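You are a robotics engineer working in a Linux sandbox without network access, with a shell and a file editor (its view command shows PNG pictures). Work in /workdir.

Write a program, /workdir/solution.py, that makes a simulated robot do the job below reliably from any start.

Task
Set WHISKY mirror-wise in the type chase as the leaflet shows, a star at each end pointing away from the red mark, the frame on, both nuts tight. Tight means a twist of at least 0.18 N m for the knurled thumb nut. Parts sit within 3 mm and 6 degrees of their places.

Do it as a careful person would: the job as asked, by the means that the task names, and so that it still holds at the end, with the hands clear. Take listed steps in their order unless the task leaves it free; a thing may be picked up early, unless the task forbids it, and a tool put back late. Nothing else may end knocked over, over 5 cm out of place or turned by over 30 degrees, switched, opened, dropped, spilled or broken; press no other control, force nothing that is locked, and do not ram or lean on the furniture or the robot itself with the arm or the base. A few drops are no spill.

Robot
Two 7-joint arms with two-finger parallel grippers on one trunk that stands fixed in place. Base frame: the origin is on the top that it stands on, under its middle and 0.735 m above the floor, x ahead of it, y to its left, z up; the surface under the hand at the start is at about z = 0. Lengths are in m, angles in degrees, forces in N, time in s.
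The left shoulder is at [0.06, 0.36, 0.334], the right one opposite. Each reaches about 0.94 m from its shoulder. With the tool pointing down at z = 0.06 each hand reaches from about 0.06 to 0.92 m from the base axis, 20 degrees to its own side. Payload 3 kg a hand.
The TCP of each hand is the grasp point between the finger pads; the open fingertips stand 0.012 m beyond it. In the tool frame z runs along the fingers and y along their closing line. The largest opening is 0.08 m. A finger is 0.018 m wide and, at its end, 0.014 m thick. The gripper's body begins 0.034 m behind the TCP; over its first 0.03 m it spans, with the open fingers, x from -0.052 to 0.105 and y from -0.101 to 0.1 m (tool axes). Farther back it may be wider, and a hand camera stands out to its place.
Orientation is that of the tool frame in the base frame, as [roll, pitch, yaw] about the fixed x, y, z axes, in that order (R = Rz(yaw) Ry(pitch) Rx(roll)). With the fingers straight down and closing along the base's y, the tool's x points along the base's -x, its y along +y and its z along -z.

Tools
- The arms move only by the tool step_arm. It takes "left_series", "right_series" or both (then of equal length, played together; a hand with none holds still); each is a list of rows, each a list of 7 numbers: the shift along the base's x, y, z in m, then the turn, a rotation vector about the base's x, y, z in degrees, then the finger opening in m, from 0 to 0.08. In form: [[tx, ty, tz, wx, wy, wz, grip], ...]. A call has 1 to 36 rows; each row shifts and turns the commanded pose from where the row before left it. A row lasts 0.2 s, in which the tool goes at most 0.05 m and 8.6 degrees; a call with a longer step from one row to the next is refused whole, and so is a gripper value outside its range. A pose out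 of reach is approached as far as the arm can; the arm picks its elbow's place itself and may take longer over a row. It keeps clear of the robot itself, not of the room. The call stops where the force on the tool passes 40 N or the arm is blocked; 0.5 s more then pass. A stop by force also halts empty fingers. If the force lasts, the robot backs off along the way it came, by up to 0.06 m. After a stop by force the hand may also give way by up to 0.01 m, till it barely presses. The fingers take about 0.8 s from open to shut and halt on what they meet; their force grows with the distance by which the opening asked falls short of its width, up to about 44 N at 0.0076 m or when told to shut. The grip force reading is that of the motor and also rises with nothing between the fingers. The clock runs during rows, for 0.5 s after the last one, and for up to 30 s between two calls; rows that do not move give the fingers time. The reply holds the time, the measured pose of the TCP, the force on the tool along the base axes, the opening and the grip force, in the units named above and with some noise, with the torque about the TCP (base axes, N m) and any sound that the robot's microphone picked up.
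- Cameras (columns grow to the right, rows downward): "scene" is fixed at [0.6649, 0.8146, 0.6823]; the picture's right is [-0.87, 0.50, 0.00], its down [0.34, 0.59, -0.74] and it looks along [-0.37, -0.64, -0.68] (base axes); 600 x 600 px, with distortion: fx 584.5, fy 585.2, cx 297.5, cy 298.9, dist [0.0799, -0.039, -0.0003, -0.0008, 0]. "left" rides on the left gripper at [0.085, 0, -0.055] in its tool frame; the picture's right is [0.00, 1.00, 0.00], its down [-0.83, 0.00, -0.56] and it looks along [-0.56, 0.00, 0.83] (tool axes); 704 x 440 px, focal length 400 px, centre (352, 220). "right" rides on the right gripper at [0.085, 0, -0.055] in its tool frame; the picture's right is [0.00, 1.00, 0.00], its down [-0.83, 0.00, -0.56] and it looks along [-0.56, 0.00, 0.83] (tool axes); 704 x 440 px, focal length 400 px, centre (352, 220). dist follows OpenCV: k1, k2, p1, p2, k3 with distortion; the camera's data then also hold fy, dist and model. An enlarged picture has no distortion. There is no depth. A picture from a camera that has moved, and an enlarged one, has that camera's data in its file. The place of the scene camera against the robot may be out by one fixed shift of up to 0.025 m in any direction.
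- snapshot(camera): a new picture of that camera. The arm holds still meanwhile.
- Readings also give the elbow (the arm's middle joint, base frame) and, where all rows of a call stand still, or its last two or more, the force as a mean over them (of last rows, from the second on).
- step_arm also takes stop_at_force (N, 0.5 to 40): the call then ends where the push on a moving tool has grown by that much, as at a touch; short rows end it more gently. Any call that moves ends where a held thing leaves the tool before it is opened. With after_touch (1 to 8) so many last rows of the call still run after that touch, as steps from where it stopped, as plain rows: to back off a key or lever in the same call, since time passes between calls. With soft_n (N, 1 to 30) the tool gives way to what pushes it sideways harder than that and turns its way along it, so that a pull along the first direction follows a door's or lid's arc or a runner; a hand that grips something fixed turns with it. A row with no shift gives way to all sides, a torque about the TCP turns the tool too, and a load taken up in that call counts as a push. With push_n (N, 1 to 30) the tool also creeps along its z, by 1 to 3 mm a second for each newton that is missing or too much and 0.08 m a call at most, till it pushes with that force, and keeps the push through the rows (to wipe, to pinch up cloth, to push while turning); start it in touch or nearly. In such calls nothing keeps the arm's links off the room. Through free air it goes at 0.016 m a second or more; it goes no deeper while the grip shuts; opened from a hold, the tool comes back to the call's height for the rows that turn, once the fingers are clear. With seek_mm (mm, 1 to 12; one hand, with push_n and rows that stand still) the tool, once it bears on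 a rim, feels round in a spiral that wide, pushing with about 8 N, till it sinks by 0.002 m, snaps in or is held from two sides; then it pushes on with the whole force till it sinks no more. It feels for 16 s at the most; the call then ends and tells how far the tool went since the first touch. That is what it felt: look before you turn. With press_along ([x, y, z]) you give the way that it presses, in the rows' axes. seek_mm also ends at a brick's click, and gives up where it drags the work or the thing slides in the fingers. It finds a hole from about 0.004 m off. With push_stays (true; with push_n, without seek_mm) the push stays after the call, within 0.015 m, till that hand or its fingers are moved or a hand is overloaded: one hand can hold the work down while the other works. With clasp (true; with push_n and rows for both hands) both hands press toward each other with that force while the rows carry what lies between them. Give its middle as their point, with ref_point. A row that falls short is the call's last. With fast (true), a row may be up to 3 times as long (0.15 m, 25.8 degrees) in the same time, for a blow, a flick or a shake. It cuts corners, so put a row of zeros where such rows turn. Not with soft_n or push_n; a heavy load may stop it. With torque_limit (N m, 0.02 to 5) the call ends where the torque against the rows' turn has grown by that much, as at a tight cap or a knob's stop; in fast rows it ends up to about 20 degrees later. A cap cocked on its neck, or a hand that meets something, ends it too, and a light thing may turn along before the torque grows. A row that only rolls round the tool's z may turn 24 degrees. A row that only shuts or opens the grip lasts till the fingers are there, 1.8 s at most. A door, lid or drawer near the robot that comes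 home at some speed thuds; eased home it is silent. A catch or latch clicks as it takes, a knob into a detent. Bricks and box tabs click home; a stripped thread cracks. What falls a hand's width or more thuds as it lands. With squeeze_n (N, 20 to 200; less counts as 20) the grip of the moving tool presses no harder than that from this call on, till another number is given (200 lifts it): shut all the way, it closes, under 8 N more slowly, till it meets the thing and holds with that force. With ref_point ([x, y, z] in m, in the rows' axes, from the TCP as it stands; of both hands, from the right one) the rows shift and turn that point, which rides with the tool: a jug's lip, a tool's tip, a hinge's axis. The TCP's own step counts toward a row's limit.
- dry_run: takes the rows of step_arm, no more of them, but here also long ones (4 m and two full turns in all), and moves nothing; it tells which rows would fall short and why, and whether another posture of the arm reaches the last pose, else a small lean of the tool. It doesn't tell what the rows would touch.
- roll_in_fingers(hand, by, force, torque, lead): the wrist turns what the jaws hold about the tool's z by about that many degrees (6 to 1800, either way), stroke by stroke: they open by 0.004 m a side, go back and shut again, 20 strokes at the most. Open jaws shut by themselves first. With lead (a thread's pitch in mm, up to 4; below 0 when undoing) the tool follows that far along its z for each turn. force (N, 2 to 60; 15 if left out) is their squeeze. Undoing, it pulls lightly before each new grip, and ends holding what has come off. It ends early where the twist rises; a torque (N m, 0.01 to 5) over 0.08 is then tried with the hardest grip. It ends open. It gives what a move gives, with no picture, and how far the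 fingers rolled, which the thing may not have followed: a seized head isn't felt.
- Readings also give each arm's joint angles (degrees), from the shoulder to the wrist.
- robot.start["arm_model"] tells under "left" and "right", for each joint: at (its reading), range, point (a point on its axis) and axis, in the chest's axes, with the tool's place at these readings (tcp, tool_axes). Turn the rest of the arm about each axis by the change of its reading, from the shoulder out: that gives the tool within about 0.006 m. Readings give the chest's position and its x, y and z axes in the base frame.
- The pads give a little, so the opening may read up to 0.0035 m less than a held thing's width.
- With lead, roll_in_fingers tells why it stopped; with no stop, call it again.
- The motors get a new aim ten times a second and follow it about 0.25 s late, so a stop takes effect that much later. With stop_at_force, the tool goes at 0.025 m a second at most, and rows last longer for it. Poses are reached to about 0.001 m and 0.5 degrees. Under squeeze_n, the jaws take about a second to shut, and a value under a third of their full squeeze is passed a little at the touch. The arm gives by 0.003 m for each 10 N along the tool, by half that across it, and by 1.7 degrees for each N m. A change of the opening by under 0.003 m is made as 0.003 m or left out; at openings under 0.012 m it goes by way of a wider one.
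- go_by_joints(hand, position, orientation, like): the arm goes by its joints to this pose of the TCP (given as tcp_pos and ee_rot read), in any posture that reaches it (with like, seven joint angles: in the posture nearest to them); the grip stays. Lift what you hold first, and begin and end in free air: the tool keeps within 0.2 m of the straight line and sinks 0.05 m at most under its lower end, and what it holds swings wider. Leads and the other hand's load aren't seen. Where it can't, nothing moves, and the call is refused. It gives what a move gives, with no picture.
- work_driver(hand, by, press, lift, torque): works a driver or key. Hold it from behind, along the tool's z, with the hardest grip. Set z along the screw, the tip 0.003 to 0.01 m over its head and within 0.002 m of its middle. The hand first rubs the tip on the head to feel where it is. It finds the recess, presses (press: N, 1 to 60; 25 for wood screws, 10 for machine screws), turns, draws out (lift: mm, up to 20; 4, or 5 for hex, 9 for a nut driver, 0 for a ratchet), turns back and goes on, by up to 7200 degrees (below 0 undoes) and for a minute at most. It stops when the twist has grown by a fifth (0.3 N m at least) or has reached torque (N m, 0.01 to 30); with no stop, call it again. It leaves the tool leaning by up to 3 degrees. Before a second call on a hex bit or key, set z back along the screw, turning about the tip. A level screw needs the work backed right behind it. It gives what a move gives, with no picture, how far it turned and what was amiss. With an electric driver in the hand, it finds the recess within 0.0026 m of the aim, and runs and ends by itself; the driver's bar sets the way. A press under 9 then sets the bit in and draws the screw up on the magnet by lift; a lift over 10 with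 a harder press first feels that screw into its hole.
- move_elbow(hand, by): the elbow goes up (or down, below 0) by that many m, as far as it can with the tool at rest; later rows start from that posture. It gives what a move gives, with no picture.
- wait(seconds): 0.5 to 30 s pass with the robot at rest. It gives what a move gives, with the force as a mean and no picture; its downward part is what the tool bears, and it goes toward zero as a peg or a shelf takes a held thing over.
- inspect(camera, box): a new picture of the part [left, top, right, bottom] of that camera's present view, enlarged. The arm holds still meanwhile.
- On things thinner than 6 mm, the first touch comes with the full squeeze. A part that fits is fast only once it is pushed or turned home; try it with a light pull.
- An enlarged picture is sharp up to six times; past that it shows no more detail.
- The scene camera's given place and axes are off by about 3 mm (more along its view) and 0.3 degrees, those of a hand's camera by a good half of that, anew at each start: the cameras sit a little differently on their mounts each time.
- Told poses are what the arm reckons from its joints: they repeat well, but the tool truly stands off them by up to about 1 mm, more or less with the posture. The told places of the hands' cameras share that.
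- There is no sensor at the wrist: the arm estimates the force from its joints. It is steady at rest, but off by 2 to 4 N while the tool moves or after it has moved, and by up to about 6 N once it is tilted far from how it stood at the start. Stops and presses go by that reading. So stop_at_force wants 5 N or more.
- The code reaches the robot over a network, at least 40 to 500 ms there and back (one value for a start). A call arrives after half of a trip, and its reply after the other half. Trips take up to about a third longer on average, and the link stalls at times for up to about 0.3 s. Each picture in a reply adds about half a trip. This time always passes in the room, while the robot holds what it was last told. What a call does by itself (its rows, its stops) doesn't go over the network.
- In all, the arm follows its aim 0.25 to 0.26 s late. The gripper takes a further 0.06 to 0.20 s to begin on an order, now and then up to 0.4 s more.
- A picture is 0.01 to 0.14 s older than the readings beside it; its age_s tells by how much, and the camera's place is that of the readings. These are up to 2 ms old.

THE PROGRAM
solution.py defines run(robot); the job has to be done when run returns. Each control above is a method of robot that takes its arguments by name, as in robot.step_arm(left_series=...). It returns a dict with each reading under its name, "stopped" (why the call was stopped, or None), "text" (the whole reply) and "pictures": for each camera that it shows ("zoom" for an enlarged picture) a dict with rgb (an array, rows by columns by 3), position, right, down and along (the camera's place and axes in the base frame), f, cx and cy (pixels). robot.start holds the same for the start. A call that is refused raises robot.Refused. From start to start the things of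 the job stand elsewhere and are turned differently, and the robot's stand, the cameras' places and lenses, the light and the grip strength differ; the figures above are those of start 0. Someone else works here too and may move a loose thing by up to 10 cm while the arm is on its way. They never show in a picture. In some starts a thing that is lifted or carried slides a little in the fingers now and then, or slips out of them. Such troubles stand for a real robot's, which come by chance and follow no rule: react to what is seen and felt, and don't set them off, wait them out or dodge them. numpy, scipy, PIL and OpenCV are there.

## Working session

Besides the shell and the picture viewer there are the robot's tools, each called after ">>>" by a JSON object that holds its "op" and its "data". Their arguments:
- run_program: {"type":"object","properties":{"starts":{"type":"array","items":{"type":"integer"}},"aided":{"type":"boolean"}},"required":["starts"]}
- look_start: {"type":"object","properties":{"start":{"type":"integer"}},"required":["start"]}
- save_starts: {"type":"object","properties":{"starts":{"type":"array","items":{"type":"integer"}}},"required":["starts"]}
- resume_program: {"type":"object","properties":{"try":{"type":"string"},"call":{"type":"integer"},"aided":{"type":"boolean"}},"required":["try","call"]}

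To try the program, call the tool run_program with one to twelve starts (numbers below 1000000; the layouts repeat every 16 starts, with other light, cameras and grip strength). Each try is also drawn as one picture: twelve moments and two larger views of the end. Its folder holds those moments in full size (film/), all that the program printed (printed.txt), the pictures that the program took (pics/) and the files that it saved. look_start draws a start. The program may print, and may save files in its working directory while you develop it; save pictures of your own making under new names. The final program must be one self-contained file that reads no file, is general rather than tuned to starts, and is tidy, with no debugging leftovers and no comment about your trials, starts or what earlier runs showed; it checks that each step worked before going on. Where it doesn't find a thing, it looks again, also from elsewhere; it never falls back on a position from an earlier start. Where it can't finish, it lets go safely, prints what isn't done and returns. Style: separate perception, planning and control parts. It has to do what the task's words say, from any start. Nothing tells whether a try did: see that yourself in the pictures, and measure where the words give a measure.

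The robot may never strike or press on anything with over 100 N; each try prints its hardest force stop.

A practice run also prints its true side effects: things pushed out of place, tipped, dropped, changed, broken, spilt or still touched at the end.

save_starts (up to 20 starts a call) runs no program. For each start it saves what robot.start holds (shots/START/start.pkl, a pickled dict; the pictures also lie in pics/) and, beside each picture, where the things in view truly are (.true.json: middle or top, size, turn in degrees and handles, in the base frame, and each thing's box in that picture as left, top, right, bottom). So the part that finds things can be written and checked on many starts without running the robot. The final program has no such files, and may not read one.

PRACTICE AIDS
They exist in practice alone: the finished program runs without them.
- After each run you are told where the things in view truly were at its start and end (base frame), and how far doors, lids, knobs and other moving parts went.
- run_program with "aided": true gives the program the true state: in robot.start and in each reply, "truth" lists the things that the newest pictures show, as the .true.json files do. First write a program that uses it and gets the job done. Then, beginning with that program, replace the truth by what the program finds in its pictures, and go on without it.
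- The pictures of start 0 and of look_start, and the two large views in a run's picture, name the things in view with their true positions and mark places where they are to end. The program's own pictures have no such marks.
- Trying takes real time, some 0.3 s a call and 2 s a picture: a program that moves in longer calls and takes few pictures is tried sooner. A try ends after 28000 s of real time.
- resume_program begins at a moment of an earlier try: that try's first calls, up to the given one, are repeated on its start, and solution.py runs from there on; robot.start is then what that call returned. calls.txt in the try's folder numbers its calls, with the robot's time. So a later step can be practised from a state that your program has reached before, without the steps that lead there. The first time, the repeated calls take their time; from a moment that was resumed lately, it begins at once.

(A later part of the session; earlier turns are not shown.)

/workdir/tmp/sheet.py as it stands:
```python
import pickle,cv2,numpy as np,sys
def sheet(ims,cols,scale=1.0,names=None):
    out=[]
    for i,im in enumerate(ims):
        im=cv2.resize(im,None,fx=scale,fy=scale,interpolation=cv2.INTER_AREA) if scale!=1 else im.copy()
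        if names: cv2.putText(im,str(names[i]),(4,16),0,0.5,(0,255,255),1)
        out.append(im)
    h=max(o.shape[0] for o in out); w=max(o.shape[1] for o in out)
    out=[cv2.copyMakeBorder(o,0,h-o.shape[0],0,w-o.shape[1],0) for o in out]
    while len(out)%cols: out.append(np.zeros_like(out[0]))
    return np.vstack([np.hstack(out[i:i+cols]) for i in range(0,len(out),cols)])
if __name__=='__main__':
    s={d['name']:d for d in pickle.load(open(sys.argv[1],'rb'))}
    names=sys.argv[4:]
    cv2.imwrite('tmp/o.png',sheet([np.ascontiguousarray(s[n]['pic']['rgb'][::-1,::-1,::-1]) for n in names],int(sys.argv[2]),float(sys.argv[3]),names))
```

```bash
cd /workdir && cat src/c_planning.py
```

```text
# ======================================================================================
# Planning
# ======================================================================================

CAMERA_IN_TOOL = np.array([85.0, 0.0, -55.0])
CAMERA_DOWN = 34.0       # the pitch at which a hand's camera looks straight down
HOVER = 100.0            # height of the TCP for close looks and for travel
FRAME_GRIP_X = 16.0      # the frame is held off its middle, so that one end of its window is in view
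STROKE = 80.0            # a nut is turned by this much at a time, so the fingers miss the stars

# A way to take a part: the hand, its pose, its opening before it shuts, the width it then
# holds, and the part's place in the chase's axes, if it can go there as it is held.
Grasp = namedtuple("Grasp", "side tool opening width place")


def tool_pose(position, heading, pitch=0.0):
    """The tool pointing down; heading is the way its camera looks, and pitch lifts the camera."""
    return pose_of(*position, yaw=heading) @ pose_of(pitch=180 + pitch)


def heading_of(tool):
    return np.degrees(np.arctan2(-tool[0, 1], tool[1, 1]))


def pitch_of(tool):
    return np.degrees(np.arctan2(tool[2, 0], -tool[2, 2]))


def camera_over(x, y, z, heading, pitch=CAMERA_DOWN):
    """The tool's pose that puts its camera at a place."""
    return tool_pose((x, y, z), heading, pitch) @ pose_of(*-CAMERA_IN_TOOL)


def at_height(tool, z):
    return raised(tool, z - tool[2, 3])


class Kinematics:
    """One arm's joints, from the robot's own model. It plans with the elbow upright."""

    def __init__(self, model, chest, tool):
        self.home, self.limits = np.array(model["at"], float), np.array(model["range"], float)
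        self.points = transform(chest, 1000 * np.array(model["point"]))
        self.axes = np.array(model["axis"]) @ chest[:3, :3].T
        self.axes /= np.linalg.norm(self.axes, axis=1, keepdims=True)
        self.tool, self.shoulder = tool, self.points[1]
        self.roll_sense = -np.sign(self.axes[6] @ tool[:3, 2])
        self.limits[3, 0] = max(self.limits[3, 0], 32.0)    # short of the stretched arm

    def forward(self, joints):
        """The tool's pose, and a point and the direction of each joint's axis."""
        turns = Rotation.from_rotvec(self.axes * (joints - self.home)[:, None], degrees=True).as_matrix()
        motion, points, axes = np.eye(4), [], []
        for point, axis, turn in zip(self.points, self.axes, turns):
            points.append(motion[:3, :3] @ point + motion[:3, 3])
            axes.append(motion[:3, :3] @ axis)
            link = np.eye(4)
            link[:3, :3], link[:3, 3] = turn, point - turn @ point
            motion = motion @ link
        return motion @ self.tool, np.array(points), np.array(axes)

    def polar(self, tool):
        """Bearing and distance of a pose from the shoulder, seen from above."""
        x, y = tool[:2, 3] - self.shoulder[:2]
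        return np.degrees(np.arctan2(y, x)), np.hypot(x, y)

    def posture(self, goal):
        """Joint angles for a pose, or None."""
        swing = wrap(self.polar(goal)[0] - self.polar(self.tool)[0])
        joints = self.home.copy()
        joints[0] += np.sign(self.axes[0, 2]) * swing
        joints[6] += self.roll_sense * wrap(heading_of(goal) - heading_of(self.tool) - swing)
        for _ in range(25):
            tool, points, axes = self.forward(joints)
            miss = np.r_[difference(tool, goal), -joints[2]]
            if np.abs(miss).max() < 0.2:
                middle = self.limits[6].mean()
                joints[6] = middle + wrap(joints[6] - middle)
                return joints
            slopes = np.vstack([np.radians(np.cross(axes, tool[:3, 3] - points).T), axes.T, np.eye(7)[2]])
            change = np.linalg.solve(slopes.T @ slopes + 1e-3 * np.eye(7), slopes.T @ miss)
            joints += change * min(1.0, 25 / np.abs(change).max())
        return None

    def roll_room(self, goal):
        """How far the wrist's last joint stays from its stops at a pose."""
        joints = self.posture(goal)
        return -1.0 if joints is None else min(joints[6] - self.limits[6, 0], self.limits[6, 1] - joints[6])

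    def room(self, goal):
        """How far the joints stay from their limits at a pose; below 0 it is out of reach."""
        joints = self.posture(goal)
        if joints is None:
            return -1.0
        room = np.minimum(joints - self.limits[:, 0], self.limits[:, 1] - joints)
        room[3] *= 5     # the elbow may fold nearly all the way
        room[6] -= 8     # the wrist must not come near its stop
        return float(room.min())


def surface_points(box, spacing):
    spans = [np.linspace(low, high, int(np.ceil((high - low) / spacing)) + 1)
             for low, high in zip(box.low, box.high)]
    points = np.stack(np.meshgrid(*spans), axis=-1).reshape(-1, 3)
    return transform(box.pose, points[np.any((points == box.low) | (points == box.high), axis=1)])


@lru_cache(maxsize=None)
def hand_points(opening):
    """Points on the fingers, the gripper, its camera and the wrist, in the tool's axes."""
    tool = np.eye(4)
    body = [block(tool, 44, 202, -34, -103), block(tool, 30, 34, -45, -82, x=-37),
            block(tool, 90, 32, -49, -85, x=67), block(tool, 100, 100, -108, -250)]
    return np.vstack([surface_points(box, 5) for box in finger_boxes(tool, opening)]
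                     + [surface_points(box, 15) for box in body])


def gap_between(points, boxes):
    """The least distance from some points to some boxes."""
    middle = points.mean(axis=0)
    radius, gap = np.linalg.norm(points - middle, axis=1).max(), 100.0

    def distances(box, points):
        local = transform(inverse(box.pose), points)
        return np.linalg.norm(np.maximum(np.maximum(box.low - local, local - box.high), 0), axis=-1)

    for box in boxes:
        if distances(box, middle) < radius + gap:
            gap = min(gap, distances(box, points).min())
    return gap


class Scene:
    """What is known of the things on the top."""

    def __init__(self, shoulders):
        self.chase = self.leaflet = self.rest = None
        self.loose = []      # parts that are yet to be fitted
        self.fitted = []     # parts in the chase, with their poses in its axes
        self.standing = [shoulder[:2] for shoulder in shoulders]    # places known to be on the top
        self.pillars = [(np.zeros(2), 70.0, 0.0)]    # the robot's own body: axis, radius, lower end
        self.pillars += [(shoulder[:2], *size) for shoulder in shoulders for size in ((100.0, 0.0), (135.0, 235.0))]

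    def in_chase(self):
        return [Part(part.kind, self.chase.pose @ part.pose) for part in self.fitted]

    def boxes(self, but=()):
        parts = [self.chase, self.leaflet, self.rest, *self.loose, *self.in_chase()]
        return [box for part in parts if part and part not in but for box in boxes_of(part)]

    def clearance(self, tool, opening, but=(), held=None):
        """How near the hand, with what it holds, comes to the top and to the things on it."""
        points = transform(tool, hand_points(round(opening)))
        if held:
            load = boxes_of(Part(held.kind, tool @ held.pose))
            points = np.vstack([points, *(surface_points(box, 8) for box in load)])
        return min(points[:, 2].min() + 5, gap_between(points, self.boxes(but)))

    def body_gap(self, tool):
        """How near the hand comes to the robot's own body."""
        points = transform(tool, hand_points(80))
        return min(np.maximum(np.linalg.norm(points[:, :2] - axis, axis=1) - radius, low - points[:, 2]).min()
                   for axis, radius, low in self.pillars)


def slot_of(index):
    """The pose of a type in the chase's axes, with the line packed against the right end."""
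    taken = sum(TYPE_WIDTH[kind] for kind in LINE[:index])
    x = POCKET[0] / 2 - taken - TYPE_WIDTH[LINE[index]] / 2
    return pose_of(x, 0, POCKET_FLOOR)


def swing_between(arm, start, goal, roll, lead):
    """Poses on an arc round the shoulder, with the wrist turning the way that its stop allows.

    With a lead of 1 the wrist turns first, with -1 last, and with 0 all the way along.
    """
    (bearing, radius), (end_bearing, end_radius) = arm.polar(start), arm.polar(goal)
    swing = wrap(end_bearing - bearing)
    expected = swing + arm.roll_sense * (arm.posture(goal)[6] - roll)
    turn = expected + wrap(heading_of(goal) - heading_of(start) - expected)
    first = np.array([bearing, radius, start[2, 3], heading_of(start), pitch_of(start)])
    change = np.array([swing, end_radius - radius, goal[2, 3] - start[2, 3], turn,
                       pitch_of(goal) - pitch_of(start)])
    poses = []
    for share in np.linspace(0, 1, 13)[1:-1]:
        shares = share + lead * min(share, 1 - share) * np.array([-1, -1, -1, 1, 1])
        bearing, radius, z, heading, pitch = first + shares * change
        spot = transform(pose_of(*arm.shoulder[:2], z, yaw=bearing), (radius, 0, 0))
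        poses.append(tool_pose(spot, heading, pitch))
    return [start, *poses, goal]


def plan_routes(arm, scene, start, roll, goal, opening, held=None):
    """Ways from one pose to another that miss the things on the top; each is a list of legs."""
    allowed = min(12.0, *(scene.clearance(end, opening, held=held) - 1 for end in (start, goal)))
    for height, lead in product((HOVER - 5, 160, 240, 330), (0, 1, -1)):
        ends = [at_height(end, max(end[2, 3], height)) for end in (start, goal)]
        if arm.posture(ends[1]) is None:
            continue
        arc = swing_between(arm, *ends, roll, lead)
        if all(arm.room(pose) > -0.5 for pose in arc[2:-1:2]) and all(
                scene.clearance(pose, opening, held=held) >= allowed for pose in arc):
            yield [[start, arc[0]], arc, [arc[-1], goal]]


def grips_for(part):
    """Tool poses in a part's axes, with the width between the fingers and their cost."""
    if part.kind == "frame":
        return [(pose_of(yaw=yaw) @ tool_pose((-FRAME_GRIP_X, 0, 14), 0), FRAME[1], 0.0) for yaw in (0, 180)]
    pitches = (0, 15, -15, 30, -30)
    if part.kind == "nut":
        return [(tool_pose((0, 0, 16 + abs(pitch) / 15), heading, pitch), 2 * NUT_RADIUS, abs(pitch))
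                for heading in range(0, 360, 30) for pitch in pitches]
    return [(tool_pose((0, 0, 32), heading, pitch),
             TYPE_WIDTH[part.kind] if heading % 180 else BODY_DEPTH, abs(pitch) + 5 * bool(heading % 180))
            for heading in (0, 180, 90, 270) for pitch in pitches]


def reach_at(arm, tool):
    """The joints' room at a pose and at the hovering height over it."""
    room = arm.room(tool)
    return min(room, arm.room(at_height(tool, HOVER))) if room > 0 else room


def placings(part, place, grip):
    """The equally good poses of a part in the chase, each with the tool poses that it takes."""
    if part.kind == "nut":
        poses = [place @ pose_of(yaw=yaw - heading_of(grip)) for yaw in (0, 180)]
        return [(pose, [pose @ pose_of(yaw=turn) @ grip for turn in (-STROKE / 2, STROKE / 2)])
                for pose in poses if abs(pitch_of(grip)) < 1]
    poses = [place, place @ pose_of(yaw=180)] if part.kind in SAME_UPSIDE_DOWN else [place]
    square = abs(grip[1, 1]) > 0.9 and abs(pitch_of(grip)) < 20
    return [(pose, [pose @ grip]) for pose in poses if square]


def plan_grasps(arms, scene, part, place, worst=np.inf):
    """The ways to take a part, best first; the best ones bring it straight to its place."""
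    ranked = []
    for (grip, width, cost), side in product(sorted(grips_for(part), key=lambda g: g[2]), arms):
        if cost > worst or (cost > 5 and sum(worth > 150 for worth, _ in ranked) > 1):
            break
        tool, opening = part.pose @ grip, width + 18
        room = reach_at(arms[side], tool)
        if room < 4:
            continue
        gap = min(scene.clearance(at_height(tool, z), opening, but=(part, scene.rest))
                  for z in np.linspace(tool[2, 3], HOVER, 3))
        body_gap = min(scene.body_gap(tool), scene.body_gap(at_height(tool, HOVER)))
        if gap < 1.5 or body_gap < -20:
            continue
        ends = [(min(reach_at(arms[side], scene.chase.pose @ pose) for pose in tools), placed)
                for placed, tools in placings(part, place, grip)]
        end_room, placed = max(ends, key=lambda end: end[0], default=(0, None))
        direct = end_room > 15
        worth = min(room, 30) / 2 + 3 * min(gap, 12) - cost + 8 * (side == "left")
        worth += min(body_gap, 20) - 150 * (body_gap < 0)
        ranked.append((worth + direct * (100 + min(end_room, 30) / 2),
                       Grasp(side, tool, opening, width, placed if direct else None)))
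    return [grasp for _, grasp in sorted(ranked, key=lambda pair: -pair[0])]


def plan_set_down(arms, scene, side, held, place):
    """A free pose on the top where a held part can be left, and taken straight to its place."""
    middle = np.mean([arm.shoulder for arm in arms.values()], axis=0)
    spots = [scene.chase.pose @ pose_of(x, y) for x in range(-320, 321, 40) for y in range(-280, 1, 40)]
    for spot in sorted(spots, key=lambda spot: apart(spot, scene.chase.pose) + apart(spot, pose_of(*middle)) / 2):
        if gap_between(spot[None, :3, 3], scene.boxes()) < 50 or not on_top(scene, spot):
            continue
        bearing = arms[side].polar(spot)[0]
        for turn in (0, 180, 45, 225, -45, 135, 90, 270):
            pose = pose_of(*spot[:2, 3], yaw=bearing + turn)
            tool = pose @ inverse(held.pose)
            if reach_at(arms[side], tool) < 20 or scene.clearance(tool, 50) < 7 or scene.body_gap(at_height(tool, HOVER)) < 20:
                continue
            grasps = plan_grasps(arms, scene, Part(held.kind, pose), place, worst=0)
            if grasps and grasps[0].place is not None:
                return pose
    return None


def on_top(scene, spot):
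    """Whether a spot lies among the places where things were seen to stand."""
    corners = cv2.convexHull(np.array(scene.standing, np.float32))
    return cv2.pointPolygonTest(corners, tuple(map(float, spot[:2, 3])), True) > 0
```

```bash
cd /workdir && cat src/d_control.py src/e_job.py
```

```text
# ======================================================================================
# Control
# ======================================================================================

MOST_ROWS = 36
STILL = np.zeros(6)


class Setback(Exception):
    """A step did not work, but may be tried again."""


class NoWay(Setback):
    """A hand cannot get to a pose; it has not moved."""


class Dropped(Setback):
    """The held part has left the fingers."""


class Stuck(Exception):
    """The job cannot be finished."""


def steps_along(poses, shift, turn):
    """Eased steps along a line of poses, none longer than shift and turn."""
    moves = [difference(a, b) for a, b in zip(poses, poses[1:])]
    costs = [max(np.linalg.norm(move[:3]) / shift, np.linalg.norm(move[3:]) / turn, 1e-6) for move in moves]
    marks = np.r_[0, np.cumsum(costs)]
    if marks[-1] < 0.02:
        return []
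    count = int(np.ceil(marks[-1] + 0.7))
    speeds = np.minimum(1, np.minimum(np.arange(count) + 0.7, np.arange(count)[::-1] + 0.6))
    path = [poses[0]]
    for mark in np.cumsum(speeds) / speeds.sum() * marks[-1]:
        leg = min(np.searchsorted(marks, mark), len(moves)) - 1
        path.append(stepped(poses[leg], moves[leg] * (mark - marks[leg]) / costs[leg]))
    return [difference(a, b) for a, b in zip(path, path[1:])]


class Hand:
    """One arm with its gripper and camera. Both hands share the newest readings."""

    def __init__(self, robot, side, readings):
        self.robot, self.side, self.readings = robot, side, readings
        chest = np.eye(4)
        chest[:3, :3] = np.transpose(readings["chest axes"])
        chest[:3, 3] = 1000 * np.array(readings["chest position"])
        self.arm = Kinematics(readings["arm_model"][side], chest, self.pose)
        self.opening = 80.0
        self.mount, self.calibrated = np.eye(4), False
        self.held, self.held_width = None, 0.0    # the held part has its pose in the tool's axes

    def read(self, name):
        return self.readings[f"{self.side}_{name}"]

    @property
    def pose(self):
        return pose_of(*1000 * np.array(self.read("tcp_pos")), *self.read("ee_rot"))

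    @property
    def width(self):
        return 1000 * self.read("width")

    def rows(self, steps, openings=None):
        openings = openings or [self.opening] * len(steps)
        return [[*map(float, step[:3] / 1000), *map(float, step[3:]), opening / 1000]
                for step, opening in zip(steps, openings)]

    def send(self, steps, openings=None, **options):
        """Play steps; the answer is why they were stopped, or None."""
        rows, stopped = self.rows(steps, openings), None
        while rows and not stopped:
            reply = self.robot.step_arm(**{f"{self.side}_series": rows[:MOST_ROWS]}, **options)
            self.readings.update(reply)
            rows, stopped = rows[MOST_ROWS:], reply["stopped"]
            if self.held and self.width < self.held_width - 4:
                kind, self.held = self.held.kind, None
                raise Dropped(f"the {kind} slipped out of the fingers")
        return stopped

    def can_follow(self, poses):
        """Ask the robot whether the arm can go through some poses."""
        steps = [difference(a, b) for a, b in zip([self.pose, *poses], poses)]
        reply = self.robot.dry_run(**{f"{self.side}_series": self.rows(steps)})
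        return not reply.get(f"{self.side} hand would fall short")

    def follow(self, legs):
        """Travel through free air, coming to rest at the end of each leg."""
        steps = []
        for leg in legs:
            part = steps_along(leg, 35.0, 7.5)
            steps += part + [STILL] * bool(part)
        stopped = self.send(steps + [STILL])
        miss = difference(self.pose, legs[-1][-1])
        if stopped or np.linalg.norm(miss[:3]) > 8 or np.linalg.norm(miss[3:]) > 4:
            raise Setback(f"the {self.side} hand did not get where it was to go")

    def feel_to(self, goal, pace=4.0, force=8.0):
        """Go straight and slowly to a pose; the answer is whether something stopped the hand."""
        steps = steps_along([self.pose, goal], pace, 2.0)
        return bool(steps) and bool(self.send(steps + [STILL], stop_at_force=force))

    def settle(self, goal, shift=0.25, turn=0.3, rounds=4, axes=(1, 1, 1, 1, 1, 1)):
        """Work off the error that friction in the joints leaves; False where it meets something."""
        limits = np.array([shift, shift, 2 * shift, 2 * turn, 2 * turn, turn])
        for _ in range(rounds):
            miss = difference(self.pose, goal) * axes
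            if np.all(np.abs(miss) <= limits):
                break
            step = miss - np.clip(miss / 2, -0.35, 0.35)
            if self.send([step / 4] * 4 + [STILL], stop_at_force=8.0):
                return False
        return True

    def lift(self, z=HOVER):
        if self.pose[2, 3] < z - 2:
            self.send(steps_along([self.pose, at_height(self.pose, z)], 15.0, 5.0) + [STILL])

    def open(self, opening):
        self.held, self.opening = None, float(min(opening, 80.0))
        self.send([STILL])

    def shut(self):
        self.opening = 0.0
        self.send([STILL, STILL])

    def load(self):
        """The held part in the base frame."""
        return Part(self.held.kind, self.pose @ self.held.pose)

    def look(self, around=None):
        """A picture from this hand; enlarged round some points if they are given."""
        hidden_by = finger_boxes(self.pose, self.width + 1)
        if around is None:
            return View(self.robot.snapshot(camera=self.side)["pictures"][self.side], self.mount, hidden_by)
        camera = self.pose @ pose_of(*CAMERA_IN_TOOL) @ pose_of(pitch=-CAMERA_DOWN) @ pose_of(yaw=90)
        local = transform(inverse(camera), around)
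        size = np.array(self.readings["start_pictures"][self.side]["rgb"].shape[1::-1])
        pixels = local[:, :2] / local[:, 2:] * self.readings["start_pictures"][self.side]["f"] + size / 2
        half = size / 2 * np.clip(np.max((np.ptp(pixels, axis=0) + 24) / size), 0.25, 1.0)
        middle = np.clip((pixels.min(axis=0) + pixels.max(axis=0)) / 2, half, size - half)
        box = [int(round(value)) for value in (*(middle - half), *(middle + half))]
        return View(self.robot.inspect(camera=self.side, box=box)["pictures"]["zoom"], self.mount, hidden_by)
# ======================================================================================
# The job
# ======================================================================================

PARKING = {"left": (50.0, 420.0, 450.0), "right": (25.0, 330.0, 480.0)}    # bearing, radius, height
SURVEY = [(260, 150, -45), (380, 270, -45), (500, 390, -45)]
LEVEL = (1, 1, 0, 0, 0, 1)


def corners_of(part, margin=0.0):
    return np.vstack([transform(box.pose, list(product(*zip(box.low - margin, box.high + margin))))
                      for box in boxes_of(part)])


class Job:
    def __init__(self, robot):
        readings = dict(robot.start, start_pictures=robot.start["pictures"])
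        self.hands = {side: Hand(robot, side, readings) for side in ("left", "right")}
        self.arms = {side: hand.arm for side, hand in self.hands.items()}
        self.scene = Scene([arm.shoulder for arm in self.arms.values()])
        self.working = "right"

    # ---- Getting about

    def travel(self, hand, goal, then=()):
        """Go to a pose by a free way, from which the arm can also go on to some further poses."""
        routes = plan_routes(hand.arm, self.scene, hand.pose, hand.read("joint angles")[6], goal,
                             max(hand.width, hand.opening), hand.held)
        for legs in islice(routes, 4):
            if hand.can_follow([pose for leg in legs for pose in leg[1:]] + list(then)):
                return hand.follow(legs)
        raise NoWay(f"the {hand.side} hand has no free way")

    def park(self, hand):
        bearing, radius, height = PARKING[hand.side]
        spot = pose_of(*hand.arm.shoulder[:2], height, yaw=bearing) @ pose_of(x=radius)
        self.travel(hand, tool_pose(spot[:3, 3], bearing))

    def use(self, side):
        """Make room for one hand by parking the other."""
        if self.working != side:
            self.park(self.hands[self.working])
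            self.working = side
        return self.hands[side]

    # ---- Looking

    def survey(self):
        hand = self.use("left")
        hand.opening, views = 80.0, []
        for x, y, heading in SURVEY:
            self.travel(hand, camera_over(x, y, 450, heading))
            views.append(hand.look())
        self.travel(hand, camera_over(380, 270, 450, -45, 0))
        views.append(hand.look())
        scene = self.scene
        scene.leaflet = scene.leaflet or find_leaflet(views)
        scene.chase = find_chase(views)
        frame = find_frame(views)
        scene.rest = scene.rest or Part("rest", at_height(frame.pose, 0))
        found = [part for view in views[:3] for part in find_types(view) + find_nuts(view)]
        found = [part for part in found if gap_between(part.pose[None, :3, 3], scene.boxes()) > 8
                 and (part.kind == "nut" or part.score > 0.8)]
        scene.loose = distinct(found) + [frame]
        scene.standing += [part.pose[:2, 3] for part in scene.loose]

    def calibrate(self, hand):
        """Find how the camera sits on the hand, from looks at the chase as the wrist turns."""
        chase = self.scene.chase
        spots = [transform(chase.pose, (x, 0, HOVER)) for x in (0, 40, 80)]
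        spot = max(spots, key=lambda spot: min(30, hand.arm.room(tool_pose(spot, hand.arm.polar(chase.pose)[0]))))
        across = max((yaw_of(chase.pose) + 90, yaw_of(chase.pose) - 90),
                     key=lambda heading: min(hand.arm.roll_room(tool_pose(spot, heading + turn)) for turn in (-70, 0, 70)))
        headings = [across + turn for turn in (-70, 0, 70)]
        fits = []
        for heading in headings:
            self.travel(hand, tool_pose(spot, heading))
            fits.append(fit_edges([hand.look()], chase, (7, 7, 3, 0.5, 0.5, 1.5),
                                  [box for part in self.scene.in_chase() for box in boxes_of(part)]))
        hand.mount, chase.pose, scatter = calibrate([Fit(chase.pose, None, fit.matches) for fit in fits], hand.mount)
        hand.calibrated = True

    def measure_chase(self, hand, view):
        hidden = [box for part in self.scene.in_chase() for box in boxes_of(part)]
        if hand.held:
            hidden += boxes_of(hand.load())
        fit = fit_edges([view], self.scene.chase, (4, 4, 1.5, 0, 0, 1.5), hidden)
        if fit.support[1] < 0.3:
            raise Setback("the chase is not where it was")
        self.scene.chase.pose = at_height(fit.pose, 0)
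        return fit.pose

    def measure_load(self, hand, view):
        spread = (4, 4, 4, 0, 5, 2) if hand.held.kind != "frame" else (4, 2, 2, 1, 3, 1.5)
        fit = fit_edges([view], hand.load(), spread)
        return fit

    # ---- Taking parts

    def take(self, part, grasp):
        hand = self.use(grasp.side)
        if not hand.calibrated:
            self.calibrate(hand)
        hand.opening = grasp.opening
        grip = inverse(part.pose) @ grasp.tool
        self.travel(hand, at_height(grasp.tool, HOVER), then=[grasp.tool])
        view = hand.look(corners_of(part, 6))
        guess = part
        if part.kind in GLYPHS:
            guess = read_glyph(view, *part.pose[:2, 3], reach=8)
            if guess.kind != part.kind or guess.score < 0.6:
                raise Setback(f"the {part.kind} is not where it was")
            if part.kind in SAME_UPSIDE_DOWN and abs(wrap(yaw_of(guess.pose) - yaw_of(part.pose))) > 90:
                guess.pose = guess.pose @ pose_of(yaw=180)
        fit = fit_edges([view], guess, {"nut": (6, 6, 0, 0, 0, 0), "frame": (6, 6, 0, 0, 0, 2)}.get(part.kind, (2, 2, 0, 0, 0, 6)))
        if min(fit.support[:2]) < 0.25:
            raise Setback(f"the {part.kind} is not where it was")
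        part.pose = fit.pose
        tool = part.pose @ grip
        hand.follow([[hand.pose, at_height(tool, 70)]])
        if hand.feel_to(tool, 5.0, 10.0):
            raise Setback(f"the fingers met something beside the {part.kind}")
        hand.settle(tool, 0.4, 0.6, 2)
        hand.shut()
        if abs(hand.width - grasp.width) > 2.0:
            hand.open(grasp.opening)
            raise Setback(f"the fingers did not get the {part.kind}")
        hand.held, hand.held_width = Part(part.kind, inverse(hand.pose) @ part.pose), hand.width
        held = inverse(grip)
        held[[0, 2], 3] = hand.held.pose[[0, 2], 3]
        hand.held.pose = held
        self.scene.loose.remove(part)
        self.measure_load(hand, hand.look(corners_of(hand.load(), 3)))
        hand.lift()
        return hand

    def set_down(self, hand, place):
        pose = plan_set_down(self.arms, self.scene, hand.side, hand.held, place)
        if pose is None:
            raise Stuck(f"there is no room to set the {hand.held.kind} down")
        tool, kind = pose @ inverse(hand.held.pose), hand.held.kind
        self.travel(hand, at_height(tool, HOVER))
        hand.follow([[hand.pose, raised(tool, 15)]])
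        hand.feel_to(raised(tool, -0.5), 2.0)
        pose = at_height(hand.load().pose, 0)
        hand.open(hand.width + 16)
        self.scene.loose.append(Part(kind, pose_of(*pose[:2, 3], yaw=yaw_of(pose))))
        hand.lift()

    def fetch(self, kind, place):
        """Get a part into a hand that can bring it to its place; gives the hand and that place."""
        for _ in range(3):
            parts = sorted((part for part in self.scene.loose if part.kind == kind), key=lambda part: -part.score)
            parts = sorted(parts[:2 if kind in ("star", "nut") else 1], key=lambda part: part.pose[1, 3] * np.sign(place[0, 3]))
            plans = [[(part, grasp) for grasp in plan_grasps(self.arms, self.scene, part, place)] for part in parts]
            plans = sorted(filter(None, plans), key=lambda plan: plan[0][1].place is None)
            for part, grasp in chain(*plans):
                with suppress(NoWay):
                    hand = self.take(part, grasp)
                    break
            else:
                raise Setback(f"no {kind} was found that a hand can take")
            if grasp.place is not None:
                return hand, grasp.place
            self.set_down(hand, place)
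        raise Setback(f"the {kind} could not be taken squarely")

    # ---- The steps

    def set_type(self, index):
        hand, place = self.fetch(LINE[index], slot_of(index))
        kind, chase = LINE[index], self.scene.chase.pose

        def tool(gap, height):
            return chase @ pose_of(-gap, 0, height) @ place @ inverse(hand.held.pose)

        self.travel(hand, at_height(tool(3, 0), HOVER))
        chase = self.measure_chase(hand, hand.look())
        self.measure_load(hand, hand.look(corners_of(hand.load(), 3)))
        rim = CHASE[2] - POCKET_FLOOR
        if hand.feel_to(tool(2.5, rim + 3), 5.0):
            raise Setback(f"the {kind} met something over the chase")
        hand.settle(tool(1.2, rim + 3))
        view = hand.look()
        self.measure_chase(hand, view)
        self.measure_load(hand, view)
        hand.feel_to(tool(1.2, 1), 1.5)
        hand.settle(tool(0 if index < len(LINE) - 1 else 1.2, 0), 0.2, rounds=3)
        hand.open(34)
        hand.lift()
        view = hand.look()
        chase = self.measure_chase(hand, view)
        fit = fit_edges([view], Part(kind, chase @ place), (3, 2, 0, 0, 0, 4))
        self.scene.fitted.append(Part(kind, inverse(chase) @ fit.pose))

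    def do(self):
        self.survey()
        for index in range(len(LINE)):
            self.set_type(index)
        self.park(self.hands[self.working])


def run(robot):
    Job(robot).do()
```

```bash
cd /workdir && cat src/dev.py tmp/lg.py tmp/p.sh; ls tmp runs src
```

```text
# ---------------- development hooks (not part of the final program)
import pickle, sys, traceback, time
np.set_printoptions(precision=2, suppress=True, linewidth=200)
LOG = dict(views=[], fits=[], marks=[]); DEV = dict(truth=[], job=None)

def _who(n=2):
    f = sys._getframe(n); names = []
    while f and len(names) < 3:
        if not f.f_code.co_name.startswith(('_', '<')): names.append(f.f_code.co_name)
        f = f.f_back
    return '<'.join(names)
def _tname(t):
    n = t['name']
    if 'star' in n and 'type' in n: return 'star'
    if 'letter' in n: return n.split()[2].upper()
    for k in ('rest', 'chase', 'frame', 'nut', 'leaflet'):
        if k in n: return k
def _tpose(t):
    k = _tname(t); p = pose_of(t['centre'][0]*1e3, t['centre'][1]*1e3, t['foot_top_z'][0]*1e3, yaw=t['yaw'])
    return p @ pose_of(y={'chase': -11, 'leaflet': -96.5}.get(k, 0))
def _six(d): return np.r_[d[:3, 3], Rotation.from_matrix(d[:3, :3]).as_euler('xyz', degrees=True)]
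def _vs_truth(kind, pose):
    c = [t for t in DEV['truth'] if _tname(t) == kind]
    if not c: return ''
    t = min(c, key=lambda t: apart(_tpose(t), pose)); d = _six(inverse(_tpose(t)) @ pose)
    if kind in SAME_UPSIDE_DOWN: d[5] = wrap(2*d[5])/2
    return f"truth {d[0]:.1f} {d[1]:.1f} {d[2]:.1f} yaw {d[5]:.1f} tilt {t['tilt']}"
class _Robot:
    def __init__(s, r): s.r = r; s.start = r.start; s.Refused = r.Refused; s.n = 0
    def __getattr__(s, name):
        def call(**kw):
            rep = getattr(s.r, name)(**kw); s.n += 1
            if rep.get('truth') is not None: DEV['truth'] = rep['truth']
            if rep.get('pictures'): DEV['pic'] = list(rep['pictures'].values())[0]
            return rep
        return call
_send = Hand.send
def _dev_send(self, steps, openings=None, **o):
    r = '!'
    try:
        r = _send(self, steps, openings, **o); return r
    finally:
        p = self.pose; rel = ''
        ch = DEV['job'].scene.chase if DEV['job'] else None
        if ch is not None and self.held is not None: rel = f"load@chase {_six(inverse(ch.pose) @ self.load().pose)}"
        print(f"#{self.robot.n} {self.readings['clock']:.0f}s {self.side[0]} {_who()} n{len(steps)} {p[:3,3]} h{heading_of(p):.1f} p{pitch_of(p):.1f} F{self.read('force')} Tz{self.read('torque')[2]} w{self.width:.1f} q{np.round(self.read('joint angles')).astype(int).tolist()} {rel} {r or ''}")
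Hand.send = _dev_send
_look = Hand.look
def _dev_look(self, around=None):
    v = _look(self, around); v.id = len(LOG['views']); pic = dict(DEV['pic'])
    pic['png'] = cv2.imencode('.png', np.ascontiguousarray(pic.pop('rgb')), [cv2.IMWRITE_PNG_COMPRESSION, 1])[1].tobytes()
    LOG['views'].append(dict(pic=pic, who=_who(), side=self.side, tool=self.pose, width=self.width, mount=self.mount, truth=DEV['truth'], call=self.robot.n,
        held=self.held and (self.held.kind, self.held.pose.copy()), hidden=[tuple(b) for b in v.hidden_by]))
    print(f"#{self.robot.n} view {v.id} {_who()} f{v.focal:.0f}")
    return v
Hand.look = _dev_look
_fit = fit_edges
def fit_edges(views, part, spread, boxes=(), **kw):
    r = _fit(views, part, spread, boxes, **kw); who = _who()
    if not who.startswith('find_'):
        LOG['fits'].append(dict(views=[v.id for v in views], kind=part.kind, pose=part.pose.copy(), spread=spread, boxes=[tuple(b) for b in boxes], kw=kw, who=who, out=r.pose, support=r.support,
            members=[(m.kind, m.pose) for m in getattr(part, 'members', ())]))
        print(f"   fit{len(LOG['fits'])-1} {part.kind} {who} move {_six(inverse(part.pose) @ r.pose)} support {r.support} {_vs_truth(part.kind, r.pose)}")
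    return r
_calibrate = calibrate
def calibrate(fits, mount):
    r = _calibrate(fits, mount); print('   mount', _six(r[0]), 'scatter', round(r[2], 3)); return r
_survey = Job.survey
def _dev_survey(self, *a, **k):
    try: return _survey(self, *a, **k)
    finally:
        s = self.scene
        for p in [s.chase, s.leaflet, *s.loose]:
            if p: print(f"   seen {p.kind} {p.score:.2f} {_six(p.pose)} {_vs_truth(p.kind, p.pose)}")
Job.survey = _dev_survey
_init = Job.__init__
def _dev_init(self, robot): _init(self, robot); DEV['job'] = self
Job.__init__ = _dev_init
_run = run
def run(robot):
    DEV['truth'] = robot.start.get('truth') or []; t = time.time()
    try: globals().get('experiment', _run)(_Robot(robot))
    except Exception: print(traceback.format_exc())
    if DEV['job']:
        for p in DEV['job'].scene.fitted: print('fitted', p.kind, _six(p.pose))
    print('real time', round(time.time()-t), 'cpu', round(time.process_time()))
    pickle.dump(LOG, open('log.pkl', 'wb'))
import sys,pickle,glob; sys.path.insert(0,'/workdir/tmp')
import sol
from sol import *
from sheet import sheet
np.set_printoptions(precision=2,suppress=True,linewidth=200)
def load(run):
    f=glob.glob(f'/workdir/runs/{run}*/log.pkl')[0]; return pickle.load(open(f,'rb'))
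def rgb(v): return cv2.imdecode(np.frombuffer(v['pic']['png'],np.uint8),1)
def view(L,i,mount=None):
    v=L['views'][i]; p=dict(v['pic'],rgb=rgb(v)); o=View(p,v['mount'] if mount is None else mount,[Box(*b) for b in v['hidden']]); o.rgb=p['rgb']; o.id=i; return o
def six(d): return np.r_[d[:3,3],Rotation.from_matrix(d[:3,:3]).as_euler('xyz',degrees=True)]
def part_of(f,key='pose'):
    p=Part(f['kind'],f[key])
    if f.get('members'): p.members=[Part(*m) for m in f['members']]
    return p
def refit(L,k,**kw):
    f=L['fits'][k]; V=[view(L,i) for i in f['views']]
    return V,fit_edges(V,part_of(f),kw.pop('spread',f['spread']),[Box(*b) for b in f['boxes']],**{**f['kw'],**kw})
def overlay(v,fit,scale=1):
    im=cv2.resize(np.ascontiguousarray(v.rgb[...,::-1]),None,fx=scale,fy=scale,interpolation=cv2.INTER_CUBIC)
    for vv,local,t,n,w in fit.matches:
        if vv is not v: continue
        for u,ww in zip(v.project(transform(fit.pose,local))[0],w):
            cv2.circle(im,tuple(np.rint(((u+.5)*scale-.5)*16).astype(int)),20,(0,255,0) if ww>0.4 else (0,0,255),-1,cv2.LINE_AA,4)
    return np.ascontiguousarray(im[::-1,::-1])
def tname(t):
    n=t['name']
    if 'star' in n and 'type' in n: return 'star'
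    if 'letter' in n: return n.split()[2].upper()
    for k in('rest','chase','frame','nut','leaflet'):
        if k in n: return k
def tpose(t):
    k=tname(t); p=pose_of(t['centre'][0]*1e3,t['centre'][1]*1e3,t['foot_top_z'][0]*1e3,yaw=t['yaw'])
    return p@pose_of(y={'chase':-11,'leaflet':-96.5}.get(k,0))
if __name__=='__main__':
    L=load(sys.argv[1]); ims=[]; names=[]
    for a in sys.argv[4:]:
        if a[0]=='v': ims.append(np.ascontiguousarray(rgb(L['views'][int(a[1:])])[::-1,::-1,::-1]))
        else:
            V,f=refit(L,int(a)); ims.append(overlay(V[0],f)); print(a,six(inverse(L['fits'][int(a)]['pose'])@f.pose),f.support)
        names.append(a)
    cv2.imwrite('/workdir/tmp/o.png',sheet(ims,int(sys.argv[2]),float(sys.argv[3]),names))
#!/bin/bash
# compact view of a run's log
sed -e 's/<do<run//; s/<set_type<do//; s/ q\[[^]]*\]//; s/; the commanded pose now.*//; s/  */ /g' "$1/printed.txt" | grep -v ' view [0-9]' | cut -c1-${2:-200}
runs:
002_start1
003_start0
004_start0
005_start0
006_start0
007_start0
008_start1
008_start6
009_start3
011_start0
012_start0
013_start0
014_start0

src:
a_head.py
b_perception.py
c_planning.py
d_control.py
dev.py
e_job.py
x1.py

tmp:
ba.py
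ba1.pkl
ba1.py
ba2.py
fing.py
fing2.py
geo.py
glyphs.pkl
glyphs.py
hand.py
leaf.png
leafgeo.py
lg.py
m0.png
m1.png
m2.png
m3.png
mont.py
o.png
o1.png
p.sh
sheet.py
sol.py
t1.py
t2.py
t2b.py
t3.py
t4.py
top.png
top_all.png
```

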